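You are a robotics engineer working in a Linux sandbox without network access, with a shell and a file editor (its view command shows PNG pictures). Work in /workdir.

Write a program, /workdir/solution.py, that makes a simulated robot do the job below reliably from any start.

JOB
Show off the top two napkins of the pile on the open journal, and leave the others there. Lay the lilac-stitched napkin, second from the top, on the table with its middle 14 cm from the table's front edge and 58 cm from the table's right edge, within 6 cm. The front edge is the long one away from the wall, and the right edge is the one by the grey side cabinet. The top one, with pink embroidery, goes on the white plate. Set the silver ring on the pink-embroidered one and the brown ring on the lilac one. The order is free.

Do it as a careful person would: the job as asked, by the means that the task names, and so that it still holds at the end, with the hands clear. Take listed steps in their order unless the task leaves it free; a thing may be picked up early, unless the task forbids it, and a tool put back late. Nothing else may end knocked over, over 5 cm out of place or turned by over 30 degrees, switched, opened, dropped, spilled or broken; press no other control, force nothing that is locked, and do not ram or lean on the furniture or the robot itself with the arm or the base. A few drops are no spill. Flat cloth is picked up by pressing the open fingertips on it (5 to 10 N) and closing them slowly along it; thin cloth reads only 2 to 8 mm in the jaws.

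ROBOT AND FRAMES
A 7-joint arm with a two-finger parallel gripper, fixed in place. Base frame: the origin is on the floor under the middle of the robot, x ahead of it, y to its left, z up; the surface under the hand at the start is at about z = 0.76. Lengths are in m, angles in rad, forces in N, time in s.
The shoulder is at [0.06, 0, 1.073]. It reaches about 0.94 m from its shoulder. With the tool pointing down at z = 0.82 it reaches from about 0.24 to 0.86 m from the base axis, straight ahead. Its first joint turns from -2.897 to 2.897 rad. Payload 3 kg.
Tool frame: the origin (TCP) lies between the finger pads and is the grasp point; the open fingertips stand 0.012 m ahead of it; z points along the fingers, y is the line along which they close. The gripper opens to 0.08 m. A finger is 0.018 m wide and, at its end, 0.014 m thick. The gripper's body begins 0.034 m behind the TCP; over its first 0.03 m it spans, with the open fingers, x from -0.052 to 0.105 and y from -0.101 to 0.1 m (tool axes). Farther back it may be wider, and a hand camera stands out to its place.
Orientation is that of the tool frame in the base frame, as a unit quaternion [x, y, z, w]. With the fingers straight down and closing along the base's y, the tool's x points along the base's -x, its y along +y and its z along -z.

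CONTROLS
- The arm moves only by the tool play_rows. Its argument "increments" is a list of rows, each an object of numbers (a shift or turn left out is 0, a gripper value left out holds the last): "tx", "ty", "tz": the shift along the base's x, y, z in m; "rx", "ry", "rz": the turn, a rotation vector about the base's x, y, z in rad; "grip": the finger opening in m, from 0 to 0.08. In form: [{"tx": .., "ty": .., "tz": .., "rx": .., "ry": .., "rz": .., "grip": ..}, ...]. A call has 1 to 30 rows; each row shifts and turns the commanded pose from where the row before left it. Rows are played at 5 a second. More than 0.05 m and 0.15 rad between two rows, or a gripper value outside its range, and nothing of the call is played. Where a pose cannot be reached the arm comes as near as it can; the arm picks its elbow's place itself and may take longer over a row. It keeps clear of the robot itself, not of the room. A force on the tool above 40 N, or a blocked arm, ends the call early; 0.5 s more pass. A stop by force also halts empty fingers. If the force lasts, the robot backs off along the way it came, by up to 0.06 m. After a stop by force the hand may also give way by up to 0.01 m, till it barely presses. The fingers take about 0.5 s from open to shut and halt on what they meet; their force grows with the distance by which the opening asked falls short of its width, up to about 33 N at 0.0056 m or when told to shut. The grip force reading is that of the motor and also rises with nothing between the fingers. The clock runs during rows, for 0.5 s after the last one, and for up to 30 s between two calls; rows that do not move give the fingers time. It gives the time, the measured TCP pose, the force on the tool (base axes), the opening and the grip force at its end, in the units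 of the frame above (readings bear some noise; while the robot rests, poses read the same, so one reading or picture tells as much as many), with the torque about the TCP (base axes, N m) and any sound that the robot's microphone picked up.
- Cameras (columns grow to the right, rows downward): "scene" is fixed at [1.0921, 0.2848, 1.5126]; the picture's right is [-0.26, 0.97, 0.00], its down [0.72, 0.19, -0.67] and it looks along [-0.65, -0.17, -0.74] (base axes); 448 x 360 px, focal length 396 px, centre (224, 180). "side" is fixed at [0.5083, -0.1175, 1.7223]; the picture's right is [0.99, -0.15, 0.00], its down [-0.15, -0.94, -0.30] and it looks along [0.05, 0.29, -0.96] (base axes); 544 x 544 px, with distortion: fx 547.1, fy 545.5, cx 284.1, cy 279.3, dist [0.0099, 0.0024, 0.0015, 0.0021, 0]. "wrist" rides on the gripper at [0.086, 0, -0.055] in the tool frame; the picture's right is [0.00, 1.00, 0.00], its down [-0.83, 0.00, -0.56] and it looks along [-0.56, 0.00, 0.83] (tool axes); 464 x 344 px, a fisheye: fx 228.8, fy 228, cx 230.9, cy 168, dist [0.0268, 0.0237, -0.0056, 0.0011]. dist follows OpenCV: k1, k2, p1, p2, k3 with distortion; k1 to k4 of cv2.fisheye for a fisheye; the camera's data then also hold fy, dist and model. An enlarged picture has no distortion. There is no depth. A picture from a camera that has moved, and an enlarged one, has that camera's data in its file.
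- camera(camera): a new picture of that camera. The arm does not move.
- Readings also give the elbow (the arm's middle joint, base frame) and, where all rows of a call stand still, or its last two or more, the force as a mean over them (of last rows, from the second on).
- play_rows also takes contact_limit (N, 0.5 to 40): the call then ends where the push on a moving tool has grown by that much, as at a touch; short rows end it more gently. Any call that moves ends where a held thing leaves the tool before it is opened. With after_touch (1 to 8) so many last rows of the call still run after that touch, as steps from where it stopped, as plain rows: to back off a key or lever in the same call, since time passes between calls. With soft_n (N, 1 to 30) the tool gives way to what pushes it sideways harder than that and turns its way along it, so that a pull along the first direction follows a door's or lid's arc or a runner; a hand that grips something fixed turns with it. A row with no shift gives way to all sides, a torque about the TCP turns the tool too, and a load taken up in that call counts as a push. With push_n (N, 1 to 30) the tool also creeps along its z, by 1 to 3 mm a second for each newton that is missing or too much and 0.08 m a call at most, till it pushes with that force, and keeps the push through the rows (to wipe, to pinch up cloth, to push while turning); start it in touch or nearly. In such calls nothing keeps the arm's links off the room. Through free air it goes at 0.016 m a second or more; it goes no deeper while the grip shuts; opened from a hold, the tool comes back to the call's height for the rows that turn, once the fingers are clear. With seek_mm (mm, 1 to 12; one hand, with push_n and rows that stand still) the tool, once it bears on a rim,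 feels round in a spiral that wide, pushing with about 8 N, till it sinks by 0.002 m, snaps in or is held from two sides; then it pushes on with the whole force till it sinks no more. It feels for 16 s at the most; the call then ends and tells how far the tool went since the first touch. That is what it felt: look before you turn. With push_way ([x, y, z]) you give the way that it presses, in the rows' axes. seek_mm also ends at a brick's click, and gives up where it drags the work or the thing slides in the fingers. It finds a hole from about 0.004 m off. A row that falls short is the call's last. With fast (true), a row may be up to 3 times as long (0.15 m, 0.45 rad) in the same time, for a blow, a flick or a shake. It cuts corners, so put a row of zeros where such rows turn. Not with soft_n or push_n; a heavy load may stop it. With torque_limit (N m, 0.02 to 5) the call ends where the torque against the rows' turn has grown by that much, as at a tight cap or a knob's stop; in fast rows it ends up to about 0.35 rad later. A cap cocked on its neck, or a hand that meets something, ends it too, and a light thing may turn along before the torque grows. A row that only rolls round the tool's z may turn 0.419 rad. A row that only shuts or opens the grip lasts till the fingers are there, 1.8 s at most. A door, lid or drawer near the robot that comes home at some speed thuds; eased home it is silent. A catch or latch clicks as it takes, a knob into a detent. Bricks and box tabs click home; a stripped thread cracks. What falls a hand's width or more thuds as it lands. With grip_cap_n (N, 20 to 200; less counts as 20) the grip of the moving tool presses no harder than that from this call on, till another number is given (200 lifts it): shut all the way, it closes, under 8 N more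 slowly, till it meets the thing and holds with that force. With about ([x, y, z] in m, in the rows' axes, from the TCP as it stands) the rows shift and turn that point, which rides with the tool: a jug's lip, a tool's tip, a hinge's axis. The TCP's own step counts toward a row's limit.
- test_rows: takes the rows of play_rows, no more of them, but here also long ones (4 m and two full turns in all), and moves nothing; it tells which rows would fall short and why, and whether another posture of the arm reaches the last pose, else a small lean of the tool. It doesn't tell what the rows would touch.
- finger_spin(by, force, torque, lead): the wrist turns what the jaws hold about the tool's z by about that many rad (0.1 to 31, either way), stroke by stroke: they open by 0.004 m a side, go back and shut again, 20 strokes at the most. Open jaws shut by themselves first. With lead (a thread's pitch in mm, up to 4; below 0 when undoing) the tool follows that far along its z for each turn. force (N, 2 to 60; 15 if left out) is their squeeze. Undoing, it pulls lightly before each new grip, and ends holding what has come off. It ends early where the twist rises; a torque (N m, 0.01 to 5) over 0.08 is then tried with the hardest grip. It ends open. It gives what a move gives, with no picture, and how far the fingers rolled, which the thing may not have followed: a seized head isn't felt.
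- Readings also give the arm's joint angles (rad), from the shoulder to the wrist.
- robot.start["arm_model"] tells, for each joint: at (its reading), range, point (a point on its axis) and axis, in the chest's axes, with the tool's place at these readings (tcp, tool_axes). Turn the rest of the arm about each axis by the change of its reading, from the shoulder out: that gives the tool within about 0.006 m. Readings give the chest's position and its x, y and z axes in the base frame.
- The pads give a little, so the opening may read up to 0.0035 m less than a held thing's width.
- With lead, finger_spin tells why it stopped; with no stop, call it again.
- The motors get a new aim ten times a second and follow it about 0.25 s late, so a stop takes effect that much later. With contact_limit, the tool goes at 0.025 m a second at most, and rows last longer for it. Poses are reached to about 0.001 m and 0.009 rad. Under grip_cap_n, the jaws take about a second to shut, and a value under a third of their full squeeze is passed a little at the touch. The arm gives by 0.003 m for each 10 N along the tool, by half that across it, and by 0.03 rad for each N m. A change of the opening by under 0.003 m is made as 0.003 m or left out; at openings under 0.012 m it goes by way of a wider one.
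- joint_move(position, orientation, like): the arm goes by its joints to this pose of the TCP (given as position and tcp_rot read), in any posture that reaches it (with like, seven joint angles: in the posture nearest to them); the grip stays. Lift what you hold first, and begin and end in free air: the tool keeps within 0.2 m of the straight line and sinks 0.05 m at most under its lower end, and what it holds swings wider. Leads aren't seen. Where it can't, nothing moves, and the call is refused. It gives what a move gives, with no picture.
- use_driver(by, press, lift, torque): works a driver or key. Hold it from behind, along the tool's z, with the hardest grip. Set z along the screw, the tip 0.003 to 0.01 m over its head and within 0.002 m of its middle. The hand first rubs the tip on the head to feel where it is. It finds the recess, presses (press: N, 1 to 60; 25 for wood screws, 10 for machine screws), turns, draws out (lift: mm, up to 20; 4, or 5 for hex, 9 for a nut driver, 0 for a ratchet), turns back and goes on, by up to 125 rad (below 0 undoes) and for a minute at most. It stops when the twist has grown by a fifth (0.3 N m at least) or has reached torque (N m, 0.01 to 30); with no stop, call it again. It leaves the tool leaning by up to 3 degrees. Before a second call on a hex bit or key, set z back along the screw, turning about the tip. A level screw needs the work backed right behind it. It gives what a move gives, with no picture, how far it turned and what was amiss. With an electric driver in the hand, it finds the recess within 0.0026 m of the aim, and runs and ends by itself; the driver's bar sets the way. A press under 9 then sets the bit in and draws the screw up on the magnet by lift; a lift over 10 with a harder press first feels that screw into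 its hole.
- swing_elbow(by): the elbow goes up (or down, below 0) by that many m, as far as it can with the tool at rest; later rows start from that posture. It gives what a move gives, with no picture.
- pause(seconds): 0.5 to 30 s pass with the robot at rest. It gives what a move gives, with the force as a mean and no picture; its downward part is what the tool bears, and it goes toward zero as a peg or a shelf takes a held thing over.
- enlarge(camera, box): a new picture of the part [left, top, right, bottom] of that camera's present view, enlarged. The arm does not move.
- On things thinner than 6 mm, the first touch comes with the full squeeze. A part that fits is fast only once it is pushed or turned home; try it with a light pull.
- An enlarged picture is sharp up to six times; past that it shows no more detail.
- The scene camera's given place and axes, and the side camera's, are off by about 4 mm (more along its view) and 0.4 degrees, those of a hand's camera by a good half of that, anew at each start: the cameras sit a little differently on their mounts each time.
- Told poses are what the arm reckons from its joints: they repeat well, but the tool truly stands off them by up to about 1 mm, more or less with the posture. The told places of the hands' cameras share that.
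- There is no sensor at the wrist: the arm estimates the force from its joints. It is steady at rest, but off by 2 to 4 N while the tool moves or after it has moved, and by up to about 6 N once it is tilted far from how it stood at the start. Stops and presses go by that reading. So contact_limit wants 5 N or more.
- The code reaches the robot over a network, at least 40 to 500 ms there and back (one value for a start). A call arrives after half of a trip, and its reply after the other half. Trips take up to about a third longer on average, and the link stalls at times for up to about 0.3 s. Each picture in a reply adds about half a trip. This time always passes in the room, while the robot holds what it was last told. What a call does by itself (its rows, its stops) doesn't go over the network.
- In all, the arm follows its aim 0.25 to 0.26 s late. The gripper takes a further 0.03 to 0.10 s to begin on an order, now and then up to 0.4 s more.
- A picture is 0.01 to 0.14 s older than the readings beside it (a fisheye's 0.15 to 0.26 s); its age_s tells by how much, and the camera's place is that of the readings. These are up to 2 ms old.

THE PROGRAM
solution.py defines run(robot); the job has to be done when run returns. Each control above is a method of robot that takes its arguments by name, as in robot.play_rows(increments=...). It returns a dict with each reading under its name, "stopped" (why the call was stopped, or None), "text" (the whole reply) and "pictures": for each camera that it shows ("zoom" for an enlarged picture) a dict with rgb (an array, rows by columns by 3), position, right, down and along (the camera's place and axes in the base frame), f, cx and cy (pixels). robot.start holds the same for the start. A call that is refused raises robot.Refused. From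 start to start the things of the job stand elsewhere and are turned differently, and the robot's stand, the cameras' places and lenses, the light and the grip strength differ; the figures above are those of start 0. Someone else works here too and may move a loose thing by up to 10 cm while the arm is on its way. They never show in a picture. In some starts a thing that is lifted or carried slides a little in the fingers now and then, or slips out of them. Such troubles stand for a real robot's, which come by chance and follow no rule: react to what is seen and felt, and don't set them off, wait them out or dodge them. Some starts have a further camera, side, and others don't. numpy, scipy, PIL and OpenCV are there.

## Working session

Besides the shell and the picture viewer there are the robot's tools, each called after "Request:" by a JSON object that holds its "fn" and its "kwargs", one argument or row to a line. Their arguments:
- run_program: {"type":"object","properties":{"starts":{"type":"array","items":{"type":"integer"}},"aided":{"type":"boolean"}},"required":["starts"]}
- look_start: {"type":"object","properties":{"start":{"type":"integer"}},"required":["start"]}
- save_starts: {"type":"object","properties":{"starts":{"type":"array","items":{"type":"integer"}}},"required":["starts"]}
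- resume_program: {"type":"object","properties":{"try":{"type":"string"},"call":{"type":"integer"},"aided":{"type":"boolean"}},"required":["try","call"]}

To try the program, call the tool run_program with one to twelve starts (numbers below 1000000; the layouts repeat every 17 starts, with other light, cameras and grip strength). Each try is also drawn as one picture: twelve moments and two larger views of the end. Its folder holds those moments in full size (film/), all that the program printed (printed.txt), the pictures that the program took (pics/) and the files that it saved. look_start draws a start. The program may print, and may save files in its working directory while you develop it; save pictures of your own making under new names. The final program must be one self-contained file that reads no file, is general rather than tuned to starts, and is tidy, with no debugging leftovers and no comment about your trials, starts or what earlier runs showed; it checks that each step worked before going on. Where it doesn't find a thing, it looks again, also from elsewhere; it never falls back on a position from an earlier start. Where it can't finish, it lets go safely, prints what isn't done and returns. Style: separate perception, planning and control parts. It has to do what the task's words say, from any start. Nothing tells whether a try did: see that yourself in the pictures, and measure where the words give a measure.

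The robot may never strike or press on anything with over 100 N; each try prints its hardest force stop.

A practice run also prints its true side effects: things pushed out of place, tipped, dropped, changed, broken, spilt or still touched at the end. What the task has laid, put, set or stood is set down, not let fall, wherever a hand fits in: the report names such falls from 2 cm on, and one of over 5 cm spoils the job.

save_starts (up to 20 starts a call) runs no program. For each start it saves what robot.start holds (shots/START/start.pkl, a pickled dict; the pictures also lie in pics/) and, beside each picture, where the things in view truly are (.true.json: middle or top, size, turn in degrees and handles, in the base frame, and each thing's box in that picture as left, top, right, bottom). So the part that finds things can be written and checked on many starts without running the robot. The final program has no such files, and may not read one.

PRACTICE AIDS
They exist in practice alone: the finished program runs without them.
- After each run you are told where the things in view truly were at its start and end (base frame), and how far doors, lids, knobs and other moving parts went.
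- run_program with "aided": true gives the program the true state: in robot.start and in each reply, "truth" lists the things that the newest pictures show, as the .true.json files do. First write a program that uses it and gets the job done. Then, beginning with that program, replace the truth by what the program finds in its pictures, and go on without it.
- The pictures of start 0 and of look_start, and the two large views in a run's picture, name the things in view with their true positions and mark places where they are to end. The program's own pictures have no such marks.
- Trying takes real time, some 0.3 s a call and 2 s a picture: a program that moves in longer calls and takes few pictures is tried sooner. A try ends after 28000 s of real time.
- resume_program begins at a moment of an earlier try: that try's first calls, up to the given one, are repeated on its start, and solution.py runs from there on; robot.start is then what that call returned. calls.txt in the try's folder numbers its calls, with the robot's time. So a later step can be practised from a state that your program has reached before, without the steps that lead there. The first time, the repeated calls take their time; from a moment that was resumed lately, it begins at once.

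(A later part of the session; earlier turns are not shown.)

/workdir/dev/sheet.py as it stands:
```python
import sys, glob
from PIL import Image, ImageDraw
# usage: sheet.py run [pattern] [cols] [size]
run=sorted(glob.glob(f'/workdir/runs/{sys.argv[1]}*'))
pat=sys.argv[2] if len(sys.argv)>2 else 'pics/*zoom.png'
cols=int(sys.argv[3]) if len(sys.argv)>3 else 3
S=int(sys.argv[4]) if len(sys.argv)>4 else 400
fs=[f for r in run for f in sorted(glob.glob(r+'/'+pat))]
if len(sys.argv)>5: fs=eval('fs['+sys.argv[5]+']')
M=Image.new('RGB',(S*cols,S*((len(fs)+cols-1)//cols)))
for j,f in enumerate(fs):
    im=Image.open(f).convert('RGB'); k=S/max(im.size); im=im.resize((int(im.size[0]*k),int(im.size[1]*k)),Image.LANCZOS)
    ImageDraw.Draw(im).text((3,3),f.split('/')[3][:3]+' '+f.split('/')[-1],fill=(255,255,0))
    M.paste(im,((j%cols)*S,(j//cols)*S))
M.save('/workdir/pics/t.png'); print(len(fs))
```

Request:
{"fn": "run_program", "kwargs": {
  "starts": [0,1,2,3,4,11],
  "aided": true
}}

```text
start 0: the program ran to its end; ended at 77 s after 56 calls; force stops 1, the hardest at 40 N; side effects: none; picture: runs/004_start0/film.png
truly, at the start (base frame, m): pink stitched napkin middle [0.807, 0.101, 0.791], its own corners [[0.72, 0.101, 0.783], [0.723, 0.096, 0.785], [0.726, 0.099, 0.786], [0.724, 0.102, 0.786]], 27% lying open; white plate middle [0.489, -0.034, 0.768], turned 40.0 degrees; lilac stitched napkin middle [0.834, 0.123, 0.79], its own corners [[0.842, 0.209, 0.789], [0.837, 0.207, 0.79], [0.84, 0.204, 0.791], [0.842, 0.205, 0.791]], 27% lying open; table front strip top [0.495, 0.58, 0.76], turned -90.0 degrees; napkin ring middle [0.501, 0.206, 0.774], turned 124.0 degrees; napkin ring middle [0.4, 0.208, 0.774], turned 78.0 degrees
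truly, at the end (base frame, m): pink stitched napkin middle [0.54, -0.012, 0.772], its own corners [[0.515, 0.083, 0.761], [0.611, 0.074, 0.761], [0.466, 0.027, 0.768], [0.51, -0.032, 0.767]], 36% lying open; white plate middle [0.489, -0.034, 0.768], turned 40.0 degrees; lilac stitched napkin middle [0.534, 0.37, 0.765], its own corners [[0.625, 0.373, 0.761], [0.651, 0.318, 0.764], [0.578, 0.451, 0.761], [0.501, 0.398, 0.763]], 41% lying open; table front strip top [0.495, 0.58, 0.76], turned -90.0 degrees; napkin ring middle [0.537, -0.017, 0.785], turned 125.0 degrees; napkin ring middle [0.415, 0.161, 0.774], turned 78.0 degrees; left clip lever middle [0.712, 0.398, 0.788], turned to -1.4 degrees (shut -29.0, open 20.0); binder clip middle [0.7, 0.406, 0.78], turned -123.0 degrees; napkin box lid middle [0.85, 0.343, 0.808], turned to -0.0 degrees (shut 0.0, open 150.0); red stitched napkin middle [0.854, 0.345, 0.786], its own corners [[0.78, 0.39, 0.786], [0.78, 0.386, 0.786], [0.784, 0.387, 0.788], [0.784, 0.39, 0.788]], 27% lying open; clear napkin box middle [0.854, 0.345, 0.795], turned -76.0 degrees; journal cover middle [0.87, 0.325, 0.776], turned to -0.0 degrees (shut 180.0, open 0.0); frosted plastic board middle [0.869, 0.359, 0.767], turned -90.0 degrees; ink pencil middle [0.837, 0.516, 0.768], turned -90.0 degrees; ink pencil middle [0.839, 0.527, 0.768], turned -90.0 degrees; ink pencil middle [0.84, 0.538, 0.768], turned -90.0 degrees
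truly, parts that move: right clip lever turns from -29 (shut) to 20 (open) degrees: -1.3 at the start, -1.3 to -1.3 on the way, -1.3 at the end; journal cover turns from 180 (shut) to 0 (open) degrees: -0 at the start, -0 to -0 on the way, -0 at the end; napkin box lid turns from 0 (shut) to 150 (open) degrees: -0 at the start, -0 to -0 on the way, -0 at the end; left clip lever turns from -29 (shut) to 20 (open) degrees: -1.4 at the start, -1.4 to -1.4 on the way, -1.4 at the end
 # lilac  [0.835, 0.123, 0.79] 0.799 0.27 None
   # napkin [0.501, 0.207, 0.824] None None 0
   # napkin [0.4, 0.208, 0.774] None None 0
   # yellow [0.865, 0.082, 0.788] 0.794 0.27 None
ring down t 36.0 p [0.5381, -0.0174, 0.7892] F [-1.5, 0.4, 2.0] gap 0.0455 gf 32.7 stop stopped in row 12: the force on the tool changed by as much as was asked; the commanded pose now lies on the row's line, as far along as the tool got []
   # pink s [0.54, -0.012, 0.772] 0.798 0.36 None
   # lilac  [0.835, 0.123, 0.79] 0.799 0.27 None
   # napkin [0.537, -0.017, 0.785] None None 4
   # napkin [0.4, 0.208, 0.774] None None 0
   # yellow [0.865, 0.082, 0.788] 0.794 0.27 None
pinched t 48.0 p [0.8342, 0.1229, 0.802] F [0.2, 0.0, 6.9] gap 0.0017 gf 22.3 stop None []
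lifted t 49.7 p [0.8336, 0.1228, 0.8883] F [-0.4, 1.2, -0.9] gap 0.0017 gf 22.4 stop None []
   # pink s [0.54, -0.012, 0.772] 0.798 0.36 None
   # lilac  [0.833, 0.129, 0.816] 0.887 0.2 None
   # napkin [0.537, -0.017, 0.785] None None 4
   # napkin [0.4, 0.208, 0.774] None None 0
   # yellow [0.865, 0.084, 0.788] 0.795 0.26 None
down t 57.0 p [0.4955, 0.3798, 0.7756] F [0.3, 1.1, 2.2] gap 0.0017 gf 23.0 stop stopped in row 7: the force on the tool changed by as much as was asked; the commanded pose now lies on the row's line, as far along as the tool got []
open t 59.2 p [0.495, 0.3808, 0.7753] F [1.0, 2.3, 4.0] gap 0.036 gf 0.0 stop None []
   # pink s [0.54, -0.012, 0.772] 0.798 0.36 None
   # lilac  [0.534, 0.338, 0.767] 0.797 0.41 None
   # napkin [0.537, -0.017, 0.785] None None 4
   # napkin [0.4, 0.208, 0.774] None None 0
   # pink s [0.54, -0.012, 0.772] 0.798 0.36 None
   # lilac  [0.534, 0.338, 0.767] 0.797 0.41 None
   # napkin [0.537, -0.017, 0.785] None None 4
   # napkin [0.4, 0.208, 0.774] None None 0
ring t 65.9 p [0.4011, 0.2095, 0.8002] F [0.5, 1.5, -0.7] gap 0.0 gf 24.2 stop None []
   # pink s [0.54, -0.012, 0.772] 0.798 0.36 None
   # lilac  [0.534, 0.338, 0.767] 0.797 0.41 None
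   # napkin [0.537, -0.017, 0.785] None None 4
   # napkin [0.415, 0.161, 0.774] None None 0
ring down t 73.7 p [0.534, 0.3393, 0.7755] F [0.5, 0.6, 0.6] gap 0.0 gf 24.7 stop stopped in row 20: the force on the tool changed by as much as was asked; the commanded pose now lies on the row's line, as far along as the tool got []
   # pink s [0.54, -0.012, 0.772] 0.798 0.36 None
   # lilac  [0.534, 0.37, 0.765] 0.789 0.41 None
   # napkin [0.537, -0.017, 0.785] None None 4
   # napkin [0.415, 0.161, 0.774] None None 0

start 1: the program ran to its end; ended at 91 s after 56 calls; force stops 0; side effects: none; picture: runs/004_start1/film.png
truly, at the start (base frame, m): pink stitched napkin middle [0.707, 0.151, 0.791], its own corners [[0.62, 0.151, 0.783], [0.623, 0.147, 0.785], [0.626, 0.149, 0.786], [0.624, 0.152, 0.786]], 27% lying open; white plate middle [0.396, 0.027, 0.768], turned -130.0 degrees; lilac stitched napkin middle [0.734, 0.173, 0.79], its own corners [[0.742, 0.259, 0.789], [0.737, 0.257, 0.79], [0.74, 0.254, 0.791], [0.742, 0.255, 0.791]], 27% lying open; table front strip top [0.395, 0.63, 0.76], turned -90.0 degrees; napkin ring middle [0.349, 0.549, 0.774], turned 116.0 degrees; napkin ring middle [0.311, 0.347, 0.774], turned 83.0 degrees; right clip lever middle [0.614, 0.07, 0.788], turned to -1.3 degrees (shut -29.0, open 20.0); binder clip middle [0.602, 0.061, 0.78], turned -52.0 degrees; yellow stitched napkin middle [0.765, 0.132, 0.788], its own corners [[0.733, 0.052, 0.783], [0.738, 0.052, 0.785], [0.736, 0.056, 0.786], [0.734, 0.056, 0.786]], 27% lying open; stained plastic board middle [0.777, 0.129, 0.767], turned -90.0 degrees; art journal middle [0.769, 0.166, 0.775], turned -90.0 degrees; green stitched napkin middle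 [0.779, 0.21, 0.786], its own corners [[0.804, 0.293, 0.783], [0.798, 0.292, 0.785], [0.801, 0.288, 0.786], [0.804, 0.288, 0.786]], 27% lying open; blue stitched napkin middle [0.816, 0.143, 0.785], its own corners [[0.9, 0.118, 0.783], [0.898, 0.124, 0.785], [0.894, 0.121, 0.786], [0.895, 0.119, 0.786]], 27% lying open
truly, at the end (base frame, m): pink stitched napkin middle [0.423, 0.03, 0.773], its own corners [[0.466, 0.139, 0.761], [0.452, 0.095, 0.761], [0.317, -0.012, 0.775], [0.317, -0.003, 0.774]], 37% lying open; white plate middle [0.396, 0.027, 0.768], turned -130.0 degrees; lilac stitched napkin middle [0.4, 0.506, 0.765], its own corners [[0.495, 0.515, 0.761], [0.494, 0.513, 0.761], [0.38, 0.589, 0.761], [0.393, 0.589, 0.761]], 30% lying open; table front strip top [0.395, 0.63, 0.76], turned -90.0 degrees; napkin ring middle [0.349, 0.558, 0.774], turned 111.0 degrees; napkin ring middle [0.313, 0.352, 0.774], turned 73.0 degrees; binder clip middle [0.599, 0.456, 0.78], turned -123.0 degrees; left clip lever middle [0.612, 0.448, 0.788], turned to -1.4 degrees (shut -29.0, open 20.0); ink pencil middle [0.737, 0.566, 0.768], turned -90.0 degrees; ink pencil middle [0.739, 0.577, 0.768], turned -90.0 degrees; ink pencil middle [0.74, 0.588, 0.768], turned -90.0 degrees; ink pencil middle [0.737, 0.598, 0.768], turned -90.0 degrees; ink pencil middle [0.739, 0.609, 0.768], turned -90.0 degrees; napkin box lid middle [0.75, 0.393, 0.808], turned to -0.0 degrees (shut 0.0, open 150.0); ink pencil middle [0.74, 0.619, 0.768], turned -90.0 degrees; ink pencil middle [0.737, 0.63, 0.768], turned -90.0 degrees
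truly, parts that move: right clip lever turns from -29 (shut) to 20 (open) degrees: -1.3 at the start, -1.3 to -1.3 on the way, -1.3 at the end; journal cover turns from 180 (shut) to 0 (open) degrees: -0 at the start, -0 to -0 on the way, -0 at the end; napkin box lid turns from 0 (shut) to 150 (open) degrees: -0 at the start, -0 to -0 on the way, -0 at the end; left clip lever turns from -29 (shut) to 20 (open) degrees: -1.4 at the start, -1.4 to -1.4 on the way, -1.4 at the end
p None []
   # pink s [0.422, 0.045, 0.773] 0.791 0.34 None
   # lilac  [0.734, 0.172, 0.79] 0.799 0.27 None
   # napkin [0.349, 0.558, 0.774] None None 0
   # napkin [0.311, 0.347, 0.774] None None 0
ring down t 38.9 p [0.4227, 0.045, 0.7817] F [-0.8, -0.4, 3.7] gap 0.0 gf 17.3 stop stopped in row 14: the force on the tool changed by as much as was asked; the commanded pose now lies on the row's line, as far along as the tool got []
   # pink s [0.423, 0.03, 0.773] 0.792 0.37 None
   # lilac  [0.734, 0.172, 0.79] 0.799 0.27 None
   # napkin [0.349, 0.558, 0.774] None None 0
   # napkin [0.311, 0.347, 0.774] None None 0
   # yellow [0.765, 0.132, 0.788] 0.794 0.27 None
pinched t 60.6 p [0.7351, 0.173, 0.8026] F [-0.6, 0.3, 6.5] gap 0.002 gf 8.8 stop None []
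lifted t 62.5 p [0.7343, 0.1725, 0.8896] F [-0.4, -1.6, -1.8] gap 0.002 gf 8.3 stop None []
   # pink s [0.423, 0.03, 0.773] 0.792 0.37 None
   # lilac  [0.731, 0.177, 0.823] 0.88 0.2 None
   # napkin [0.349, 0.558, 0.774] None None 0
   # napkin [0.311, 0.347, 0.774] None None 0
   # yellow [0.762, 0.132, 0.788] 0.795 0.26 None
down t 69.7 p [0.3962, 0.5071, 0.7773] F [-2.0, -0.9, 1.5] gap 0.002 gf 8.2 stop stopped in row 7: the force on the tool changed by as much as was asked; the commanded pose now lies on the row's line, as far along as the tool got []
open t 71.9 p [0.3957, 0.507, 0.7759] F [-1.0, 0.5, 5.4] gap 0.036 gf 0.0 stop None []
   # pink s [0.423, 0.03, 0.773] 0.792 0.37 None
   # lilac  [0.4, 0.492, 0.765] 0.791 0.3 None
   # napkin [0.349, 0.558, 0.774] None None 0
   # napkin [0.311, 0.347, 0.774] None None 0
   # pink s [0.423, 0.03, 0.773] 0.792 0.37 None
   # lilac  [0.4, 0.492, 0.765] 0.791 0.3 None
   # napkin [0.349, 0.558, 0.774] None None 0
   # napkin [0.311, 0.347, 0.774] None None 0
ring t 80.3 p [0.3117, 0.3466, 0.7781] F [-2.6, -0.6, 0.3] gap 0.0452 gf 21.9 stop None []
   # pink s [0.423, 0.03, 0.773] 0.792 0.37 None
   # lilac  [0.4, 0.492, 0.765] 0.791 0.3 None
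   # napkin [0.349, 0.558, 0.774] None None 0
   # napkin [0.313, 0.352, 0.774] None None 0
ring down t 87.3 p [0.4002, 0.4923, 0.7761] F [-2.2, -1.1, 1.9] gap 0.0 gf 15.6 stop stopped in row 15: the force on the tool changed by as much as was asked; the commanded pose now lies on the row's line, as far along as the tool got []
   # pink s [0.423, 0.03, 0.773] 0.792 0.37 None
   # lilac  [0.4, 0.506, 0.765] 0.788 0.3 None
   # napkin [0.349, 0.558, 0.774] None None 0
   # napkin [0.313, 0.352, 0.774] None None 0

start 2: the program ran to its end; ended at 105 s after 56 calls; force stops 1, the hardest at 40 N; side effects: none; picture: runs/004_start2/film.png
truly, at the start (base frame, m): pink stitched napkin middle [0.757, 0.151, 0.791], its own corners [[0.67, 0.151, 0.783], [0.673, 0.146, 0.785], [0.676, 0.149, 0.786], [0.674, 0.152, 0.786]], 27% lying open; white plate middle [0.413, -0.016, 0.768], turned -38.0 degrees; lilac stitched napkin middle [0.784, 0.173, 0.79], its own corners [[0.792, 0.259, 0.789], [0.787, 0.257, 0.79], [0.79, 0.254, 0.791], [0.792, 0.255, 0.791]], 27% lying open; table front strip top [0.445, 0.63, 0.76], turned -90.0 degrees; napkin ring middle [0.356, 0.295, 0.774], turned -173.0 degrees; napkin ring middle [0.528, 0.39, 0.774], turned 143.0 degrees; left clip lever middle [0.662, 0.448, 0.788], turned to -1.4 degrees (shut -29.0, open 20.0); binder clip middle [0.649, 0.456, 0.78], turned -123.0 degrees
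truly, at the end (base frame, m): pink stitched napkin middle [0.457, 0.038, 0.773], its own corners [[0.461, 0.132, 0.761], [0.529, 0.13, 0.761], [0.413, 0.126, 0.761], [0.358, 0.005, 0.766]], 39% lying open; white plate middle [0.413, -0.016, 0.768], turned -38.0 degrees; lilac stitched napkin middle [0.453, 0.558, 0.765], its own corners [[0.53, 0.616, 0.761], [0.422, 0.614, 0.761], [0.443, 0.622, 0.761], [0.47, 0.639, 0.766]], 28% lying open; table front strip top [0.445, 0.63, 0.76], turned -90.0 degrees; napkin ring middle [0.347, 0.258, 0.774], turned -173.0 degrees; napkin ring middle [0.451, 0.552, 0.78], turned 141.0 degrees; binder clip middle [0.65, 0.456, 0.78], turned -123.0 degrees; left clip lever middle [0.662, 0.448, 0.788], turned to -1.4 degrees (shut -29.0, open 20.0); ink pencil middle [0.787, 0.566, 0.768], turned -90.0 degrees; ink pencil middle [0.789, 0.577, 0.768], turned -90.0 degrees; ink pencil middle [0.787, 0.598, 0.768], turned -90.0 degrees; ink pencil middle [0.79, 0.588, 0.768], turned -90.0 degrees; ink pencil middle [0.789, 0.609, 0.768], turned -90.0 degrees; ink pencil middle [0.787, 0.63, 0.768], turned -90.0 degrees; ink pencil middle [0.79, 0.619, 0.768], turned -90.0 degrees; ink pencil middle [0.789, 0.641, 0.768], turned -90.0 degrees
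truly, parts that move: left clip lever turns from -29 (shut) to 20 (open) degrees: -1.4 at the start, -1.4 to -1.4 on the way, -1.4 at the end; right clip lever turns from -29 (shut) to 20 (open) degrees: -1.3 at the start, -1.3 to -1.3 on the way, -1.3 at the end; journal cover turns from 180 (shut) to 0 (open) degrees: -0 at the start, -0 to -0 on the way, -0 at the end; napkin box lid turns from 0 (shut) to 150 (open) degrees: -0 at the start, -0 to -0 on the way, -0 at the end
ink s [0.455, 0.014, 0.773] 0.803 0.38 None
   # lilac  [0.785, 0.172, 0.79] 0.8 0.27 None
   # napkin [0.347, 0.258, 0.774] None None 0
   # napkin [0.528, 0.39, 0.774] None None 0
ring down t 41.5 p [0.4563, 0.0149, 0.7828] F [-1.4, -1.1, 3.1] gap 0.0 gf 25.7 stop stopped in row 20: the force on the tool changed by as much as was asked; the commanded pose now lies on the row's line, as far along as the tool got []
   # pink s [0.457, 0.038, 0.773] 0.802 0.39 None
   # lilac  [0.785, 0.172, 0.79] 0.8 0.27 None
   # napkin [0.347, 0.258, 0.774] None None 0
   # napkin [0.528, 0.39, 0.774] None None 0
   # yellow [0.815, 0.132, 0.788] 0.794 0.27 None
pinched t 56.4 p [0.7852, 0.1733, 0.802] F [0.5, 0.2, 7.4] gap 0.0024 gf 33.3 stop None []
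lifted t 58.4 p [0.7832, 0.1723, 0.8881] F [-0.8, -0.1, -1.2] gap 0.0024 gf 33.1 stop None []
   # pink s [0.457, 0.038, 0.773] 0.802 0.39 None
   # lilac  [0.784, 0.177, 0.846] 0.894 0.19 None
   # napkin [0.347, 0.258, 0.774] None None 0
   # napkin [0.528, 0.39, 0.774] None None 0
   # yellow [0.814, 0.132, 0.788] 0.795 0.27 None
down t 66.9 p [0.4445, 0.5508, 0.7763] F [-0.6, 0.0, 2.5] gap 0.0024 gf 33.3 stop stopped in row 7: the force on the tool changed by as much as was asked; the commanded pose now lies on the row's line, as far along as the tool got []
open t 69.6 p [0.4448, 0.5506, 0.775] F [-1.7, -1.9, 4.3] gap 0.0358 gf 0.2 stop None []
   # pink s [0.457, 0.038, 0.773] 0.802 0.39 None
   # lilac  [0.451, 0.55, 0.767] 0.784 0.28 None
   # napkin [0.347, 0.258, 0.774] None None 0
   # napkin [0.528, 0.39, 0.774] None None 0
   # pink s [0.457, 0.038, 0.773] 0.802 0.39 None
   # lilac  [0.451, 0.55, 0.767] 0.784 0.28 None
   # napkin [0.347, 0.258, 0.774] None None 0
   # napkin [0.528, 0.39, 0.774] None None 0
ring t 79.0 p [0.5286, 0.3895, 0.7785] F [-0.7, -1.3, 1.0] gap 0.0451 gf 33.4 stop None []
   # pink s [0.457, 0.038, 0.773] 0.802 0.39 None
   # lilac  [0.451, 0.55, 0.767] 0.784 0.28 None
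   # napkin [0.347, 0.258, 0.774] None None 0
   # napkin [0.528, 0.39, 0.823] None None 0
ring down t 86.5 p [0.4515, 0.5504, 0.7815] F [-1.2, -1.5, 1.1] gap 0.0451 gf 33.1 stop stopped in row 14: the force on the tool changed by as much as was asked; the commanded pose now lies on the row's line, as far along as the tool got []
   # pink s [0.457, 0.038, 0.773] 0.802 0.39 None
   # lilac  [0.453, 0.558, 0.765] 0.784 0.28 None
   # napkin [0.347, 0.258, 0.774] None None 0
   # napkin [0.451, 0.552, 0.78] None None 6

start 3: the program ran to its end; ended at 89 s after 56 calls; force stops 0; side effects: none; picture: runs/004_start3/film.png
truly, at the start (base frame, m): pink stitched napkin middle [0.707, 0.101, 0.791], its own corners [[0.62, 0.101, 0.783], [0.623, 0.097, 0.785], [0.626, 0.099, 0.786], [0.624, 0.102, 0.786]], 27% lying open; white plate middle [0.402, -0.023, 0.768], turned -79.0 degrees; lilac stitched napkin middle [0.734, 0.123, 0.79], its own corners [[0.741, 0.209, 0.789], [0.737, 0.207, 0.79], [0.74, 0.204, 0.791], [0.742, 0.205, 0.791]], 27% lying open; table front strip top [0.395, 0.58, 0.76], turned -90.0 degrees; napkin ring middle [0.385, 0.171, 0.774], turned 169.0 degrees; napkin ring middle [0.511, 0.248, 0.774], turned 73.0 degrees; left clip lever middle [0.612, 0.398, 0.788], turned to -1.4 degrees (shut -29.0, open 20.0); binder clip middle [0.599, 0.406, 0.78], turned -123.0 degrees; napkin box lid middle [0.75, 0.344, 0.808], turned to -0.0 degrees (shut 0.0, open 150.0); right clip lever middle [0.614, 0.02, 0.788], turned to -1.3 degrees (shut -29.0, open 20.0); red stitched napkin middle [0.754, 0.345, 0.786], its own corners [[0.68, 0.39, 0.786], [0.679, 0.386, 0.786], [0.684, 0.387, 0.788], [0.684, 0.39, 0.788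]], 27% lying open; clear napkin box middle [0.754, 0.345, 0.795], turned -76.0 degrees; binder clip middle [0.602, 0.011, 0.78], turned -52.0 degrees; journal cover middle [0.77, 0.325, 0.776], turned to -0.0 degrees (shut 180.0, open 0.0)
truly, at the end (base frame, m): pink stitched napkin middle [0.432, -0.016, 0.771], its own corners [[0.494, 0.077, 0.761], [0.494, 0.075, 0.761], [0.321, -0.054, 0.775], [0.32, -0.033, 0.773]], 37% lying open; white plate middle [0.402, -0.023, 0.768], turned -79.0 degrees; lilac stitched napkin middle [0.405, 0.375, 0.765], its own corners [[0.489, 0.397, 0.761], [0.49, 0.395, 0.761], [0.394, 0.466, 0.762], [0.408, 0.462, 0.765]], 30% lying open; table front strip top [0.395, 0.58, 0.76], turned -90.0 degrees; napkin ring middle [0.435, -0.006, 0.782], turned 168.0 degrees; napkin ring middle [0.408, 0.367, 0.777], turned 77.0 degrees; left clip lever middle [0.612, 0.398, 0.788], turned to -1.4 degrees (shut -29.0, open 20.0); binder clip middle [0.599, 0.406, 0.78], turned -123.0 degrees; napkin box lid middle [0.75, 0.344, 0.808], turned to -0.0 degrees (shut 0.0, open 150.0); red stitched napkin middle [0.754, 0.346, 0.786], its own corners [[0.68, 0.39, 0.786], [0.68, 0.386, 0.786], [0.684, 0.387, 0.788], [0.684, 0.39, 0.788]], 27% lying open; clear napkin box middle [0.754, 0.345, 0.795], turned -76.0 degrees; ink pencil middle [0.737, 0.517, 0.768], turned -90.0 degrees; frosted plastic board middle [0.769, 0.36, 0.767], turned -90.0 degrees; journal cover middle [0.77, 0.325, 0.776], turned to -0.0 degrees (shut 180.0, open 0.0); ink pencil middle [0.738, 0.527, 0.768], turned -90.0 degrees; ink pencil middle [0.74, 0.538, 0.768], turned -90.0 degrees
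truly, parts that move: left clip lever turns from -29 (shut) to 20 (open) degrees: -1.4 at the start, -1.4 to -1.4 on the way, -1.4 at the end; napkin box lid turns from 0 (shut) to 150 (open) degrees: -0 at the start, -0 to -0 on the way, -0 at the end; right clip lever turns from -29 (shut) to 20 (open) degrees: -1.3 at the start, -1.3 to -1.3 on the way, -1.3 at the end; journal cover turns from 180 (shut) to 0 (open) degrees: -0 at the start, -0 to -0 on the way, -0 at the end
 0.123, 0.79] 0.799 0.27 None
   # napkin [0.385, 0.171, 0.824] None None 0
   # napkin [0.511, 0.248, 0.774] None None 0
   # yellow [0.765, 0.082, 0.788] 0.794 0.27 None
ring down t 39.9 p [0.4338, -0.0064, 0.7869] F [0.5, -0.3, 0.9] gap 0.0448 gf 28.0 stop stopped in row 13: the force on the tool changed by as much as was asked; the commanded pose now lies on the row's line, as far along as the tool got []
   # pink s [0.432, -0.016, 0.771] 0.783 0.37 None
   # lilac  [0.734, 0.123, 0.79] 0.799 0.27 None
   # napkin [0.435, -0.006, 0.782] None None 3
   # napkin [0.511, 0.248, 0.774] None None 0
   # yellow [0.765, 0.082, 0.788] 0.794 0.27 None
pinched t 53.2 p [0.7345, 0.1237, 0.8023] F [2.1, 1.3, 5.4] gap 0.002 gf 27.5 stop None []
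lifted t 55.1 p [0.7332, 0.1234, 0.8893] F [1.0, 1.3, -0.5] gap 0.002 gf 28.3 stop None []
   # pink s [0.432, -0.016, 0.771] 0.783 0.37 None
   # lilac  [0.727, 0.126, 0.83] 0.886 0.2 None
   # napkin [0.435, -0.006, 0.782] None None 3
   # napkin [0.511, 0.248, 0.774] None None 0
   # yellow [0.76, 0.083, 0.788] 0.794 0.27 None
down t 62.5 p [0.3961, 0.3795, 0.7767] F [3.0, -0.1, 2.6] gap 0.002 gf 27.9 stop stopped in row 7: the force on the tool changed by as much as was asked; the commanded pose now lies on the row's line, as far along as the tool got []
open t 64.8 p [0.3957, 0.3792, 0.7766] F [1.3, 0.7, 0.8] gap 0.0462 gf 0.1 stop None []
   # pink s [0.432, -0.016, 0.771] 0.783 0.37 None
   # lilac  [0.405, 0.361, 0.766] 0.787 0.3 None
   # napkin [0.435, -0.006, 0.782] None None 3
   # napkin [0.511, 0.248, 0.774] None None 0
   # pink s [0.432, -0.016, 0.771] 0.783 0.37 None
   # lilac  [0.405, 0.361, 0.766] 0.787 0.3 None
   # napkin [0.435, -0.006, 0.782] None None 3
   # napkin [0.511, 0.248, 0.774] None None 0
ring t 74.0 p [0.5107, 0.2484, 0.7778] F [1.1, 1.8, 1.0] gap 0.0442 gf 28.0 stop None []
   # pink s [0.432, -0.016, 0.771] 0.783 0.37 None
   # lilac  [0.405, 0.361, 0.766] 0.787 0.3 None
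   # napkin [0.435, -0.006, 0.782] None None 3
   # napkin [0.511, 0.248, 0.824] None None 0
ring down t 80.7 p [0.4059, 0.361, 0.7802] F [0.6, -0.8, 4.0] gap 0.0442 gf 27.9 stop stopped in row 15: the force on the tool changed by as much as was asked; the commanded pose now lies on the row's line, as far along as the tool got []
   # pink s [0.432, -0.016, 0.771] 0.783 0.37 None
   # lilac  [0.405, 0.375, 0.765] 0.787 0.3 None
   # napkin [0.435, -0.006, 0.782] None None 3
   # napkin [0.408, 0.367, 0.777] None None 4

start 4: the program ran to its end; ended at 97 s after 56 calls; force stops 0; side effects: none; picture: runs/004_start4/film.png
truly, at the start (base frame, m): pink stitched napkin middle [0.757, 0.101, 0.791], its own corners [[0.67, 0.101, 0.783], [0.673, 0.096, 0.785], [0.676, 0.099, 0.786], [0.674, 0.102, 0.786]], 27% lying open; white plate middle [0.474, -0.117, 0.768], turned -105.0 degrees; lilac stitched napkin middle [0.784, 0.123, 0.79], its own corners [[0.792, 0.209, 0.789], [0.787, 0.207, 0.79], [0.79, 0.204, 0.791], [0.792, 0.205, 0.791]], 27% lying open; table front strip top [0.445, 0.58, 0.76], turned -90.0 degrees; napkin ring middle [0.563, 0.2, 0.774], turned 89.0 degrees; napkin ring middle [0.45, 0.237, 0.774], turned -158.0 degrees; right clip lever middle [0.664, 0.02, 0.788], turned to -1.3 degrees (shut -29.0, open 20.0); binder clip middle [0.652, 0.011, 0.78], turned -52.0 degrees
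truly, at the end (base frame, m): pink stitched napkin middle [0.495, -0.064, 0.771], its own corners [[0.514, 0.048, 0.761], [0.511, 0.042, 0.761], [0.429, -0.126, 0.766], [0.393, -0.096, 0.774]], 38% lying open; white plate middle [0.474, -0.117, 0.768], turned -105.0 degrees; lilac stitched napkin middle [0.467, 0.381, 0.764], its own corners [[0.562, 0.374, 0.761], [0.559, 0.375, 0.761], [0.443, 0.451, 0.761], [0.45, 0.451, 0.761]], 28% lying open; table front strip top [0.445, 0.58, 0.76], turned -90.0 degrees; napkin ring middle [0.493, -0.073, 0.783], turned 86.0 degrees; napkin ring middle [0.47, 0.373, 0.778], turned -156.0 degrees; left clip lever middle [0.662, 0.398, 0.788], turned to -1.4 degrees (shut -29.0, open 20.0); binder clip middle [0.65, 0.406, 0.78], turned -123.0 degrees; napkin box lid middle [0.8, 0.343, 0.808], turned to -0.0 degrees (shut 0.0, open 150.0); red stitched napkin middle [0.804, 0.345, 0.786], its own corners [[0.73, 0.389, 0.786], [0.73, 0.386, 0.786], [0.734, 0.387, 0.788], [0.734, 0.39, 0.788]], 27% lying open; clear napkin box middle [0.804, 0.345, 0.795], turned -76.0 degrees; ink pencil middle [0.787, 0.516, 0.768], turned -90.0 degrees; ink pencil middle [0.789, 0.527, 0.768], turned -90.0 degrees; frosted plastic board middle [0.819, 0.359, 0.767], turned -90.0 degrees; journal cover middle [0.82, 0.325, 0.776], turned to -0.0 degrees (shut 180.0, open 0.0); ink pencil middle [0.79, 0.538, 0.768], turned -90.0 degrees
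truly, parts that move: right clip lever turns from -29 (shut) to 20 (open) degrees: -1.3 at the start, -1.3 to -1.3 on the way, -1.3 at the end; journal cover turns from 180 (shut) to 0 (open) degrees: -0 at the start, -0 to -0 on the way, -0 at the end; napkin box lid turns from 0 (shut) to 150 (open) degrees: -0 at the start, -0 to -0 on the way, -0 at the end; left clip lever turns from -29 (shut) to 20 (open) degrees: -1.4 at the start, -1.4 to -1.4 on the way, -1.4 at the end
, 0.122, 0.79] 0.799 0.27 None
   # napkin [0.563, 0.2, 0.824] None None 0
   # napkin [0.45, 0.237, 0.774] None None 0
   # yellow [0.814, 0.082, 0.788] 0.794 0.27 None
ring down t 47.5 p [0.4935, -0.0766, 0.7877] F [0.4, 0.4, 0.2] gap 0.0456 gf 25.9 stop stopped in row 13: the force on the tool changed by as much as was asked; the commanded pose now lies on the row's line, as far along as the tool got []
   # pink s [0.495, -0.064, 0.771] 0.803 0.38 None
   # lilac  [0.784, 0.122, 0.79] 0.799 0.27 None
   # napkin [0.493, -0.073, 0.783] None None 7
   # napkin [0.45, 0.237, 0.774] None None 0
   # yellow [0.814, 0.082, 0.788] 0.794 0.27 None
pinched t 61.9 p [0.7849, 0.1235, 0.8022] F [0.8, 0.4, 5.8] gap 0.0078 gf 15.7 stop None []
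lifted t 63.9 p [0.7834, 0.1227, 0.8889] F [-0.4, 0.3, -0.6] gap 0.0077 gf 14.6 stop None []
   # pink s [0.495, -0.064, 0.771] 0.803 0.38 None
   # lilac  [0.781, 0.128, 0.83] 0.891 0.2 None
   # napkin [0.493, -0.073, 0.783] None None 7
   # napkin [0.45, 0.237, 0.774] None None 0
   # yellow [0.813, 0.08, 0.788] 0.795 0.26 None
down t 72.1 p [0.4453, 0.3794, 0.78] F [-1.0, 1.8, 0.2] gap 0.0077 gf 15.1 stop stopped in row 6: the force on the tool changed by as much as was asked; the commanded pose now lies on the row's line, as far along as the tool got []
open t 74.3 p [0.4453, 0.3795, 0.7759] F [-1.6, 0.7, 4.8] gap 0.0458 gf 0.1 stop None []
   # pink s [0.495, -0.064, 0.771] 0.803 0.38 None
   # lilac  [0.469, 0.372, 0.765] 0.785 0.29 None
   # napkin [0.493, -0.073, 0.783] None None 7
   # napkin [0.45, 0.237, 0.774] None None 0
   # pink s [0.495, -0.064, 0.771] 0.803 0.38 None
   # lilac  [0.469, 0.372, 0.765] 0.785 0.29 None
   # napkin [0.493, -0.073, 0.783] None None 7
   # napkin [0.45, 0.237, 0.774] None None 0
ring t 84.3 p [0.4503, 0.2369, 0.7779] F [-0.4, 2.1, 0.4] gap 0.0452 gf 25.9 stop None []
   # pink s [0.495, -0.064, 0.771] 0.803 0.38 None
   # lilac  [0.469, 0.372, 0.765] 0.785 0.29 None
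   # napkin [0.493, -0.073, 0.783] None None 7
   # napkin [0.45, 0.237, 0.824] None None 0
ring down t 92.1 p [0.4694, 0.3728, 0.7807] F [-0.2, 1.1, 4.6] gap 0.0452 gf 26.0 stop stopped in row 15: the force on the tool changed by as much as was asked; the commanded pose now lies on the row's line, as far along as the tool got []
   # pink s [0.495, -0.064, 0.771] 0.803 0.38 None
   # lilac  [0.467, 0.381, 0.764] 0.781 0.28 None
   # napkin [0.493, -0.073, 0.783] None None 7
   # napkin [0.47, 0.373, 0.778] None None 0

start 11: the program ran to its end; ended at 91 s after 57 calls; force stops 0; side effects: none; picture: runs/004_start11/film.png
truly, at the start (base frame, m): pink stitched napkin middle [0.707, 0.151, 0.791], its own corners [[0.62, 0.151, 0.783], [0.623, 0.147, 0.785], [0.626, 0.149, 0.786], [0.624, 0.152, 0.786]], 27% lying open; white plate middle [0.351, 0.013, 0.768], turned 105.0 degrees; lilac stitched napkin middle [0.734, 0.173, 0.79], its own corners [[0.742, 0.259, 0.789], [0.737, 0.257, 0.79], [0.74, 0.254, 0.791], [0.742, 0.255, 0.791]], 27% lying open; table front strip top [0.395, 0.63, 0.76], turned -90.0 degrees; napkin ring middle [0.492, 0.278, 0.774], turned 54.0 degrees; napkin ring middle [0.296, 0.349, 0.774], turned -27.0 degrees; left clip lever middle [0.612, 0.448, 0.788], turned to -1.4 degrees (shut -29.0, open 20.0); binder clip middle [0.599, 0.456, 0.78], turned -123.0 degrees; napkin box lid middle [0.75, 0.393, 0.808], turned to -0.0 degrees (shut 0.0, open 150.0)
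truly, at the end (base frame, m): pink stitched napkin middle [0.758, 0.112, 0.791], its own corners [[0.678, 0.079, 0.783], [0.681, 0.08, 0.785], [0.685, 0.082, 0.786], [0.682, 0.086, 0.787]], 25% lying open; white plate middle [0.351, 0.013, 0.768], turned 105.0 degrees; lilac stitched napkin middle [0.776, 0.142, 0.79], its own corners [[0.75, 0.224, 0.787], [0.747, 0.22, 0.787], [0.75, 0.218, 0.788], [0.753, 0.218, 0.789]], 26% lying open; table front strip top [0.395, 0.63, 0.76], turned -90.0 degrees; napkin ring middle [0.761, 0.105, 0.804], turned 80.0 degrees; napkin ring middle [0.725, 0.153, 0.804], turned -25.0 degrees; art journal middle [0.769, 0.166, 0.775], turned -90.0 degrees; stained plastic board middle [0.777, 0.129, 0.767], turned -90.0 degrees; green stitched napkin middle [0.803, 0.21, 0.786], its own corners [[0.81, 0.296, 0.783], [0.805, 0.294, 0.785], [0.808, 0.291, 0.786], [0.811, 0.292, 0.786]], 27% lying open; yellow stitched napkin middle [0.815, 0.122, 0.788], its own corners [[0.819, 0.036, 0.783], [0.823, 0.038, 0.784], [0.82, 0.041, 0.785], [0.818, 0.04, 0.786]], 27% lying open; blue stitched napkin middle [0.853, 0.152, 0.784], its own corners [[0.94, 0.145, 0.782], [0.937, 0.15, 0.783], [0.934, 0.147, 0.785], [0.935, 0.144, 0.785]], 27% lying open; right clip lever middle [0.614, 0.07, 0.788], turned to -1.3 degrees (shut -29.0, open 20.0); glass work board middle [0.816, 0.251, 0.764], turned -90.0 degrees; binder clip middle [0.602, 0.061, 0.78], turned -52.0 degrees; napkin box lid middle [0.75, 0.393, 0.808], turned to -0.0 degrees (shut 0.0, open 150.0); journal cover middle [0.77, 0.375, 0.776], turned to -0.0 degrees (shut 180.0, open 0.0)
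truly, parts that move: left clip lever turns from -29 (shut) to 20 (open) degrees: -1.4 at the start, -1.4 to -1.4 on the way, -1.4 at the end; napkin box lid turns from 0 (shut) to 150 (open) degrees: -0 at the start, -0 to -0 on the way, -0 at the end; right clip lever turns from -29 (shut) to 20 (open) degrees: -1.3 at the start, -1.3 to -1.3 on the way, -1.3 at the end; journal cover turns from 180 (shut) to 0 (open) degrees: -0 at the start, -0 to -0 on the way, -0 at the end
e None 0
ring t 37.0 p [0.4923, 0.2776, 0.7779] F [0.4, -0.8, 0.9] gap 0.0454 gf 33.9 stop None []
   # pink s [0.707, 0.151, 0.791] 0.803 0.26 None
   # lilac  [0.735, 0.173, 0.79] 0.799 0.27 None
   # napkin [0.491, 0.278, 0.823] None None 0
   # napkin [0.296, 0.349, 0.774] None None 0
ring down t 43.9 p [0.7073, 0.1517, 0.8069] F [0.4, -2.1, 3.3] gap 0.0454 gf 33.6 stop stopped in row 8: the force on the tool changed by as much as was asked; the commanded pose now lies on the row's line, as far along as the tool got []
   # pink s [0.708, 0.158, 0.791] 0.806 0.26 None
   # lilac  [0.737, 0.178, 0.79] 0.799 0.27 None
   # napkin [0.706, 0.152, 0.805] None None 3
   # napkin [0.296, 0.349, 0.774] None None 0
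   # yellow [0.766, 0.136, 0.788] 0.794 0.27 None
pinched t 57.2 p [0.7344, 0.1731, 0.81] F [0.5, -0.9, 2.9] gap 0.0 gf 27.0 stop None []
lifted t 59.3 p [0.7345, 0.173, 0.8998] F [0.3, -1.2, -0.7] gap 0.0 gf 26.2 stop None []
   # pink s [0.703, 0.137, 0.791] 0.804 0.26 None
   # lilac  [0.73, 0.16, 0.79] 0.801 0.26 None
   # napkin [0.702, 0.131, 0.805] None None 4
   # napkin [0.296, 0.349, 0.774] None None 0
   # yellow [0.763, 0.127, 0.788] 0.794 0.27 None
down t 66.7 p [0.4372, 0.468, 0.8914] F [-0.3, -1.5, 0.9] gap 0.0 gf 26.6 stop None []
open t 69.0 p [0.4372, 0.4681, 0.8915] F [-0.3, -1.6, 0.8] gap 0.0279 gf 0.1 stop None []
   # pink s [0.703, 0.137, 0.791] 0.804 0.26 None
   # lilac  [0.73, 0.16, 0.79] 0.801 0.26 None
   # napkin [0.702, 0.131, 0.805] None None 4
   # napkin [0.296, 0.349, 0.774] None None 0
   # pink s [0.703, 0.137, 0.791] 0.804 0.26 None
   # lilac  [0.73, 0.16, 0.79] 0.801 0.26 None
   # napkin [0.702, 0.131, 0.805] None None 4
   # napkin [0.296, 0.349, 0.774] None None 0
ring t 79.2 p [0.2976, 0.3492, 0.7783] F [0.6, -1.0, -0.2] gap 0.0454 gf 34.0 stop None []
   # pink s [0.703, 0.137, 0.791] 0.804 0.26 None
   # lilac  [0.73, 0.16, 0.79] 0.801 0.26 None
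   # napkin [0.702, 0.131, 0.805] None None 4
   # napkin [0.296, 0.35, 0.824] None None 0
ring down t 87.0 p [0.7302, 0.1604, 0.8091] F [0.3, -0.4, 0.8] gap 0.0454 gf 33.9 stop stopped in row 8: the force on the tool changed by as much as was asked; the commanded pose now lies on the row's line, as far along as the tool got []
   # pink s [0.758, 0.112, 0.791] 0.804 0.25 None
   # lilac  [0.776, 0.142, 0.79] 0.803 0.26 None
   # napkin [0.761, 0.105, 0.804] None None 2
   # napkin [0.725, 0.153, 0.804] None None 5
   # yellow [0.815, 0.122, 0.788] 0.794 0.27 None
```

```bash
cd /workdir; ls runs
```

```text
002_start0
003_start0
004_start0
004_start1
004_start11
004_start2
004_start3
004_start4
```

```bash
cd /workdir; python3 dev/sheet.py 004 'pics/*zoom.png' 10 190; for s in 0 1 11 2 3 4; do echo == $s; grep -v '#' runs/004_start$s/printed.txt | cut -c1-100; done
```

```text
60
== 0
variant 0.03 90 7 5
pinched t 10.4 p [0.8079, 0.1015, 0.8013] F [-0.1, 1.4, 6.5] gap 0.0017 gf 32.9 stop None []
lifted t 12.2 p [0.8068, 0.1014, 0.8866] F [-0.2, 0.7, -1.0] gap 0.0017 gf 33.0 stop None []
down t 18.7 p [0.4885, -0.0333, 0.7805] F [-0.2, 0.3, 2.0] gap 0.0017 gf 33.4 stop stopped in row 6:
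open t 20.9 p [0.4888, -0.034, 0.7802] F [-1.0, -0.3, 3.1] gap 0.036 gf 0.1 stop None []
ring t 29.6 p [0.5011, 0.2061, 0.7786] F [-0.2, 2.6, 0.5] gap 0.0455 gf 32.7 stop None []
ring down t 36.0 p [0.5381, -0.0174, 0.7892] F [-1.5, 0.4, 2.0] gap 0.0455 gf 32.7 stop stopped in r
pinched t 48.0 p [0.8342, 0.1229, 0.802] F [0.2, 0.0, 6.9] gap 0.0017 gf 22.3 stop None []
lifted t 49.7 p [0.8336, 0.1228, 0.8883] F [-0.4, 1.2, -0.9] gap 0.0017 gf 22.4 stop None []
down t 57.0 p [0.4955, 0.3798, 0.7756] F [0.3, 1.1, 2.2] gap 0.0017 gf 23.0 stop stopped in row 7: t
open t 59.2 p [0.495, 0.3808, 0.7753] F [1.0, 2.3, 4.0] gap 0.036 gf 0.0 stop None []
ring t 65.9 p [0.4011, 0.2095, 0.8002] F [0.5, 1.5, -0.7] gap 0.0 gf 24.2 stop None []
ring down t 73.7 p [0.534, 0.3393, 0.7755] F [0.5, 0.6, 0.6] gap 0.0 gf 24.7 stop stopped in row 20:
== 1
variant 0.03 0 7 5
pinched t 9.3 p [0.7078, 0.1514, 0.8019] F [-0.8, -0.7, 6.9] gap 0.002 gf 22.1 stop None []
lifted t 11.1 p [0.7069, 0.1508, 0.8898] F [-3.2, -0.6, -1.5] gap 0.002 gf 22.2 stop None []
down t 17.8 p [0.3969, 0.0274, 0.7832] F [-1.7, 0.0, 1.4] gap 0.002 gf 22.2 stop stopped in row 6: t
open t 20.4 p [0.3969, 0.0278, 0.7812] F [-2.5, -0.3, 3.5] gap 0.0357 gf 0.2 stop None []
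ring t 30.4 p [0.3483, 0.5496, 0.7784] F [-2.6, -0.2, 0.2] gap 0.0455 gf 22.0 stop None []
ring down t 38.9 p [0.4227, 0.045, 0.7817] F [-0.8, -0.4, 3.7] gap 0.0 gf 17.3 stop stopped in row 1
pinched t 60.6 p [0.7351, 0.173, 0.8026] F [-0.6, 0.3, 6.5] gap 0.002 gf 8.8 stop None []
lifted t 62.5 p [0.7343, 0.1725, 0.8896] F [-0.4, -1.6, -1.8] gap 0.002 gf 8.3 stop None []
down t 69.7 p [0.3962, 0.5071, 0.7773] F [-2.0, -0.9, 1.5] gap 0.002 gf 8.2 stop stopped in row 7: t
open t 71.9 p [0.3957, 0.507, 0.7759] F [-1.0, 0.5, 5.4] gap 0.036 gf 0.0 stop None []
ring t 80.3 p [0.3117, 0.3466, 0.7781] F [-2.6, -0.6, 0.3] gap 0.0452 gf 21.9 stop None []
ring down t 87.3 p [0.4002, 0.4923, 0.7761] F [-2.2, -1.1, 1.9] gap 0.0 gf 15.6 stop stopped in row 
== 11
variant 0.022 0 7 0
pinched t 15.5 p [0.7073, 0.1504, 0.8017] F [1.5, -0.8, 7.1] gap 0.0016 gf 0.1 stop None []
lifted t 17.6 p [0.7063, 0.15, 0.8892] F [0.6, -0.5, 1.1] gap 0.0 gf 26.4 stop None []
down t 26.2 p [0.3514, 0.0125, 0.8068] F [0.2, -1.8, -0.2] gap 0.0 gf 26.4 stop None []
open t 28.7 p [0.3513, 0.0125, 0.8068] F [0.2, -1.8, -0.3] gap 0.0284 gf 0.0 stop None []
ring t 37.0 p [0.4923, 0.2776, 0.7779] F [0.4, -0.8, 0.9] gap 0.0454 gf 33.9 stop None []
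ring down t 43.9 p [0.7073, 0.1517, 0.8069] F [0.4, -2.1, 3.3] gap 0.0454 gf 33.6 stop stopped in ro
pinched t 57.2 p [0.7344, 0.1731, 0.81] F [0.5, -0.9, 2.9] gap 0.0 gf 27.0 stop None []
lifted t 59.3 p [0.7345, 0.173, 0.8998] F [0.3, -1.2, -0.7] gap 0.0 gf 26.2 stop None []
down t 66.7 p [0.4372, 0.468, 0.8914] F [-0.3, -1.5, 0.9] gap 0.0 gf 26.6 stop None []
open t 69.0 p [0.4372, 0.4681, 0.8915] F [-0.3, -1.6, 0.8] gap 0.0279 gf 0.1 stop None []
ring t 79.2 p [0.2976, 0.3492, 0.7783] F [0.6, -1.0, -0.2] gap 0.0454 gf 34.0 stop None []
ring down t 87.0 p [0.7302, 0.1604, 0.8091] F [0.3, -0.4, 0.8] gap 0.0454 gf 33.9 stop stopped in ro
== 2
variant 0.03 45 7 5
pinched t 10.2 p [0.758, 0.1517, 0.8014] F [-1.1, 0.1, 6.8] gap 0.0067 gf 24.1 stop None []
lifted t 12.2 p [0.7574, 0.1508, 0.8873] F [-0.6, -0.7, -1.7] gap 0.0067 gf 22.9 stop None []
down t 19.8 p [0.4137, -0.0156, 0.781] F [0.5, -0.9, 4.0] gap 0.0067 gf 23.6 stop stopped in row 6: 
open t 22.4 p [0.4129, -0.0154, 0.7798] F [-0.2, -0.5, 4.0] gap 0.036 gf 0.0 stop None []
ring t 31.5 p [0.3569, 0.295, 0.8001] F [0.3, -0.8, -0.7] gap 0.0 gf 26.1 stop None []
ring down t 41.5 p [0.4563, 0.0149, 0.7828] F [-1.4, -1.1, 3.1] gap 0.0 gf 25.7 stop stopped in row 
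pinched t 56.4 p [0.7852, 0.1733, 0.802] F [0.5, 0.2, 7.4] gap 0.0024 gf 33.3 stop None []
lifted t 58.4 p [0.7832, 0.1723, 0.8881] F [-0.8, -0.1, -1.2] gap 0.0024 gf 33.1 stop None []
down t 66.9 p [0.4445, 0.5508, 0.7763] F [-0.6, 0.0, 2.5] gap 0.0024 gf 33.3 stop stopped in row 7: 
open t 69.6 p [0.4448, 0.5506, 0.775] F [-1.7, -1.9, 4.3] gap 0.0358 gf 0.2 stop None []
ring t 79.0 p [0.5286, 0.3895, 0.7785] F [-0.7, -1.3, 1.0] gap 0.0451 gf 33.4 stop None []
ring down t 86.5 p [0.4515, 0.5504, 0.7815] F [-1.2, -1.5, 1.1] gap 0.0451 gf 33.1 stop stopped in r
== 3
variant 0.04 0 6 0
pinched t 8.8 p [0.7079, 0.101, 0.8015] F [0.2, 0.4, 5.8] gap 0.0022 gf 27.4 stop None []
lifted t 10.7 p [0.707, 0.1012, 0.8889] F [1.8, 0.3, 0.5] gap 0.0022 gf 27.8 stop None []
down t 17.5 p [0.4024, -0.0233, 0.7799] F [0.5, -0.2, 11.8] gap 0.0022 gf 28.2 stop stopped in row 6
open t 24.6 p [0.4021, -0.0235, 0.7803] F [0.0, 0.5, 1.8] gap 0.0462 gf 0.1 stop None []
ring t 32.5 p [0.385, 0.1711, 0.7781] F [0.0, 0.7, 0.4] gap 0.0448 gf 27.7 stop None []
ring down t 39.9 p [0.4338, -0.0064, 0.7869] F [0.5, -0.3, 0.9] gap 0.0448 gf 28.0 stop stopped in r
pinched t 53.2 p [0.7345, 0.1237, 0.8023] F [2.1, 1.3, 5.4] gap 0.002 gf 27.5 stop None []
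lifted t 55.1 p [0.7332, 0.1234, 0.8893] F [1.0, 1.3, -0.5] gap 0.002 gf 28.3 stop None []
down t 62.5 p [0.3961, 0.3795, 0.7767] F [3.0, -0.1, 2.6] gap 0.002 gf 27.9 stop stopped in row 7: t
open t 64.8 p [0.3957, 0.3792, 0.7766] F [1.3, 0.7, 0.8] gap 0.0462 gf 0.1 stop None []
ring t 74.0 p [0.5107, 0.2484, 0.7778] F [1.1, 1.8, 1.0] gap 0.0442 gf 28.0 stop None []
ring down t 80.7 p [0.4059, 0.361, 0.7802] F [0.6, -0.8, 4.0] gap 0.0442 gf 27.9 stop stopped in row
== 4
variant 0.04 45 6 5
pinched t 15.6 p [0.7571, 0.1013, 0.8016] F [-1.6, 1.8, 5.9] gap 0.0083 gf 13.1 stop None []
lifted t 17.6 p [0.7562, 0.1012, 0.8884] F [-0.9, 0.5, -1.3] gap 0.0079 gf 12.5 stop None []
down t 25.6 p [0.4755, -0.1171, 0.7805] F [0.1, 1.0, 2.6] gap 0.0079 gf 12.9 stop stopped in row 6: 
open t 27.8 p [0.4748, -0.1169, 0.78] F [0.4, 1.5, 3.5] gap 0.0464 gf 0.0 stop None []
ring t 39.2 p [0.5626, 0.2007, 0.778] F [1.3, -0.9, -0.7] gap 0.0456 gf 25.4 stop None []
ring down t 47.5 p [0.4935, -0.0766, 0.7877] F [0.4, 0.4, 0.2] gap 0.0456 gf 25.9 stop stopped in ro
pinched t 61.9 p [0.7849, 0.1235, 0.8022] F [0.8, 0.4, 5.8] gap 0.0078 gf 15.7 stop None []
lifted t 63.9 p [0.7834, 0.1227, 0.8889] F [-0.4, 0.3, -0.6] gap 0.0077 gf 14.6 stop None []
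down t 72.1 p [0.4453, 0.3794, 0.78] F [-1.0, 1.8, 0.2] gap 0.0077 gf 15.1 stop stopped in row 6: th
open t 74.3 p [0.4453, 0.3795, 0.7759] F [-1.6, 0.7, 4.8] gap 0.0458 gf 0.1 stop None []
ring t 84.3 p [0.4503, 0.2369, 0.7779] F [-0.4, 2.1, 0.4] gap 0.0452 gf 25.9 stop None []
ring down t 92.1 p [0.4694, 0.3728, 0.7807] F [-0.2, 1.1, 4.6] gap 0.0452 gf 26.0 stop stopped in ro
```

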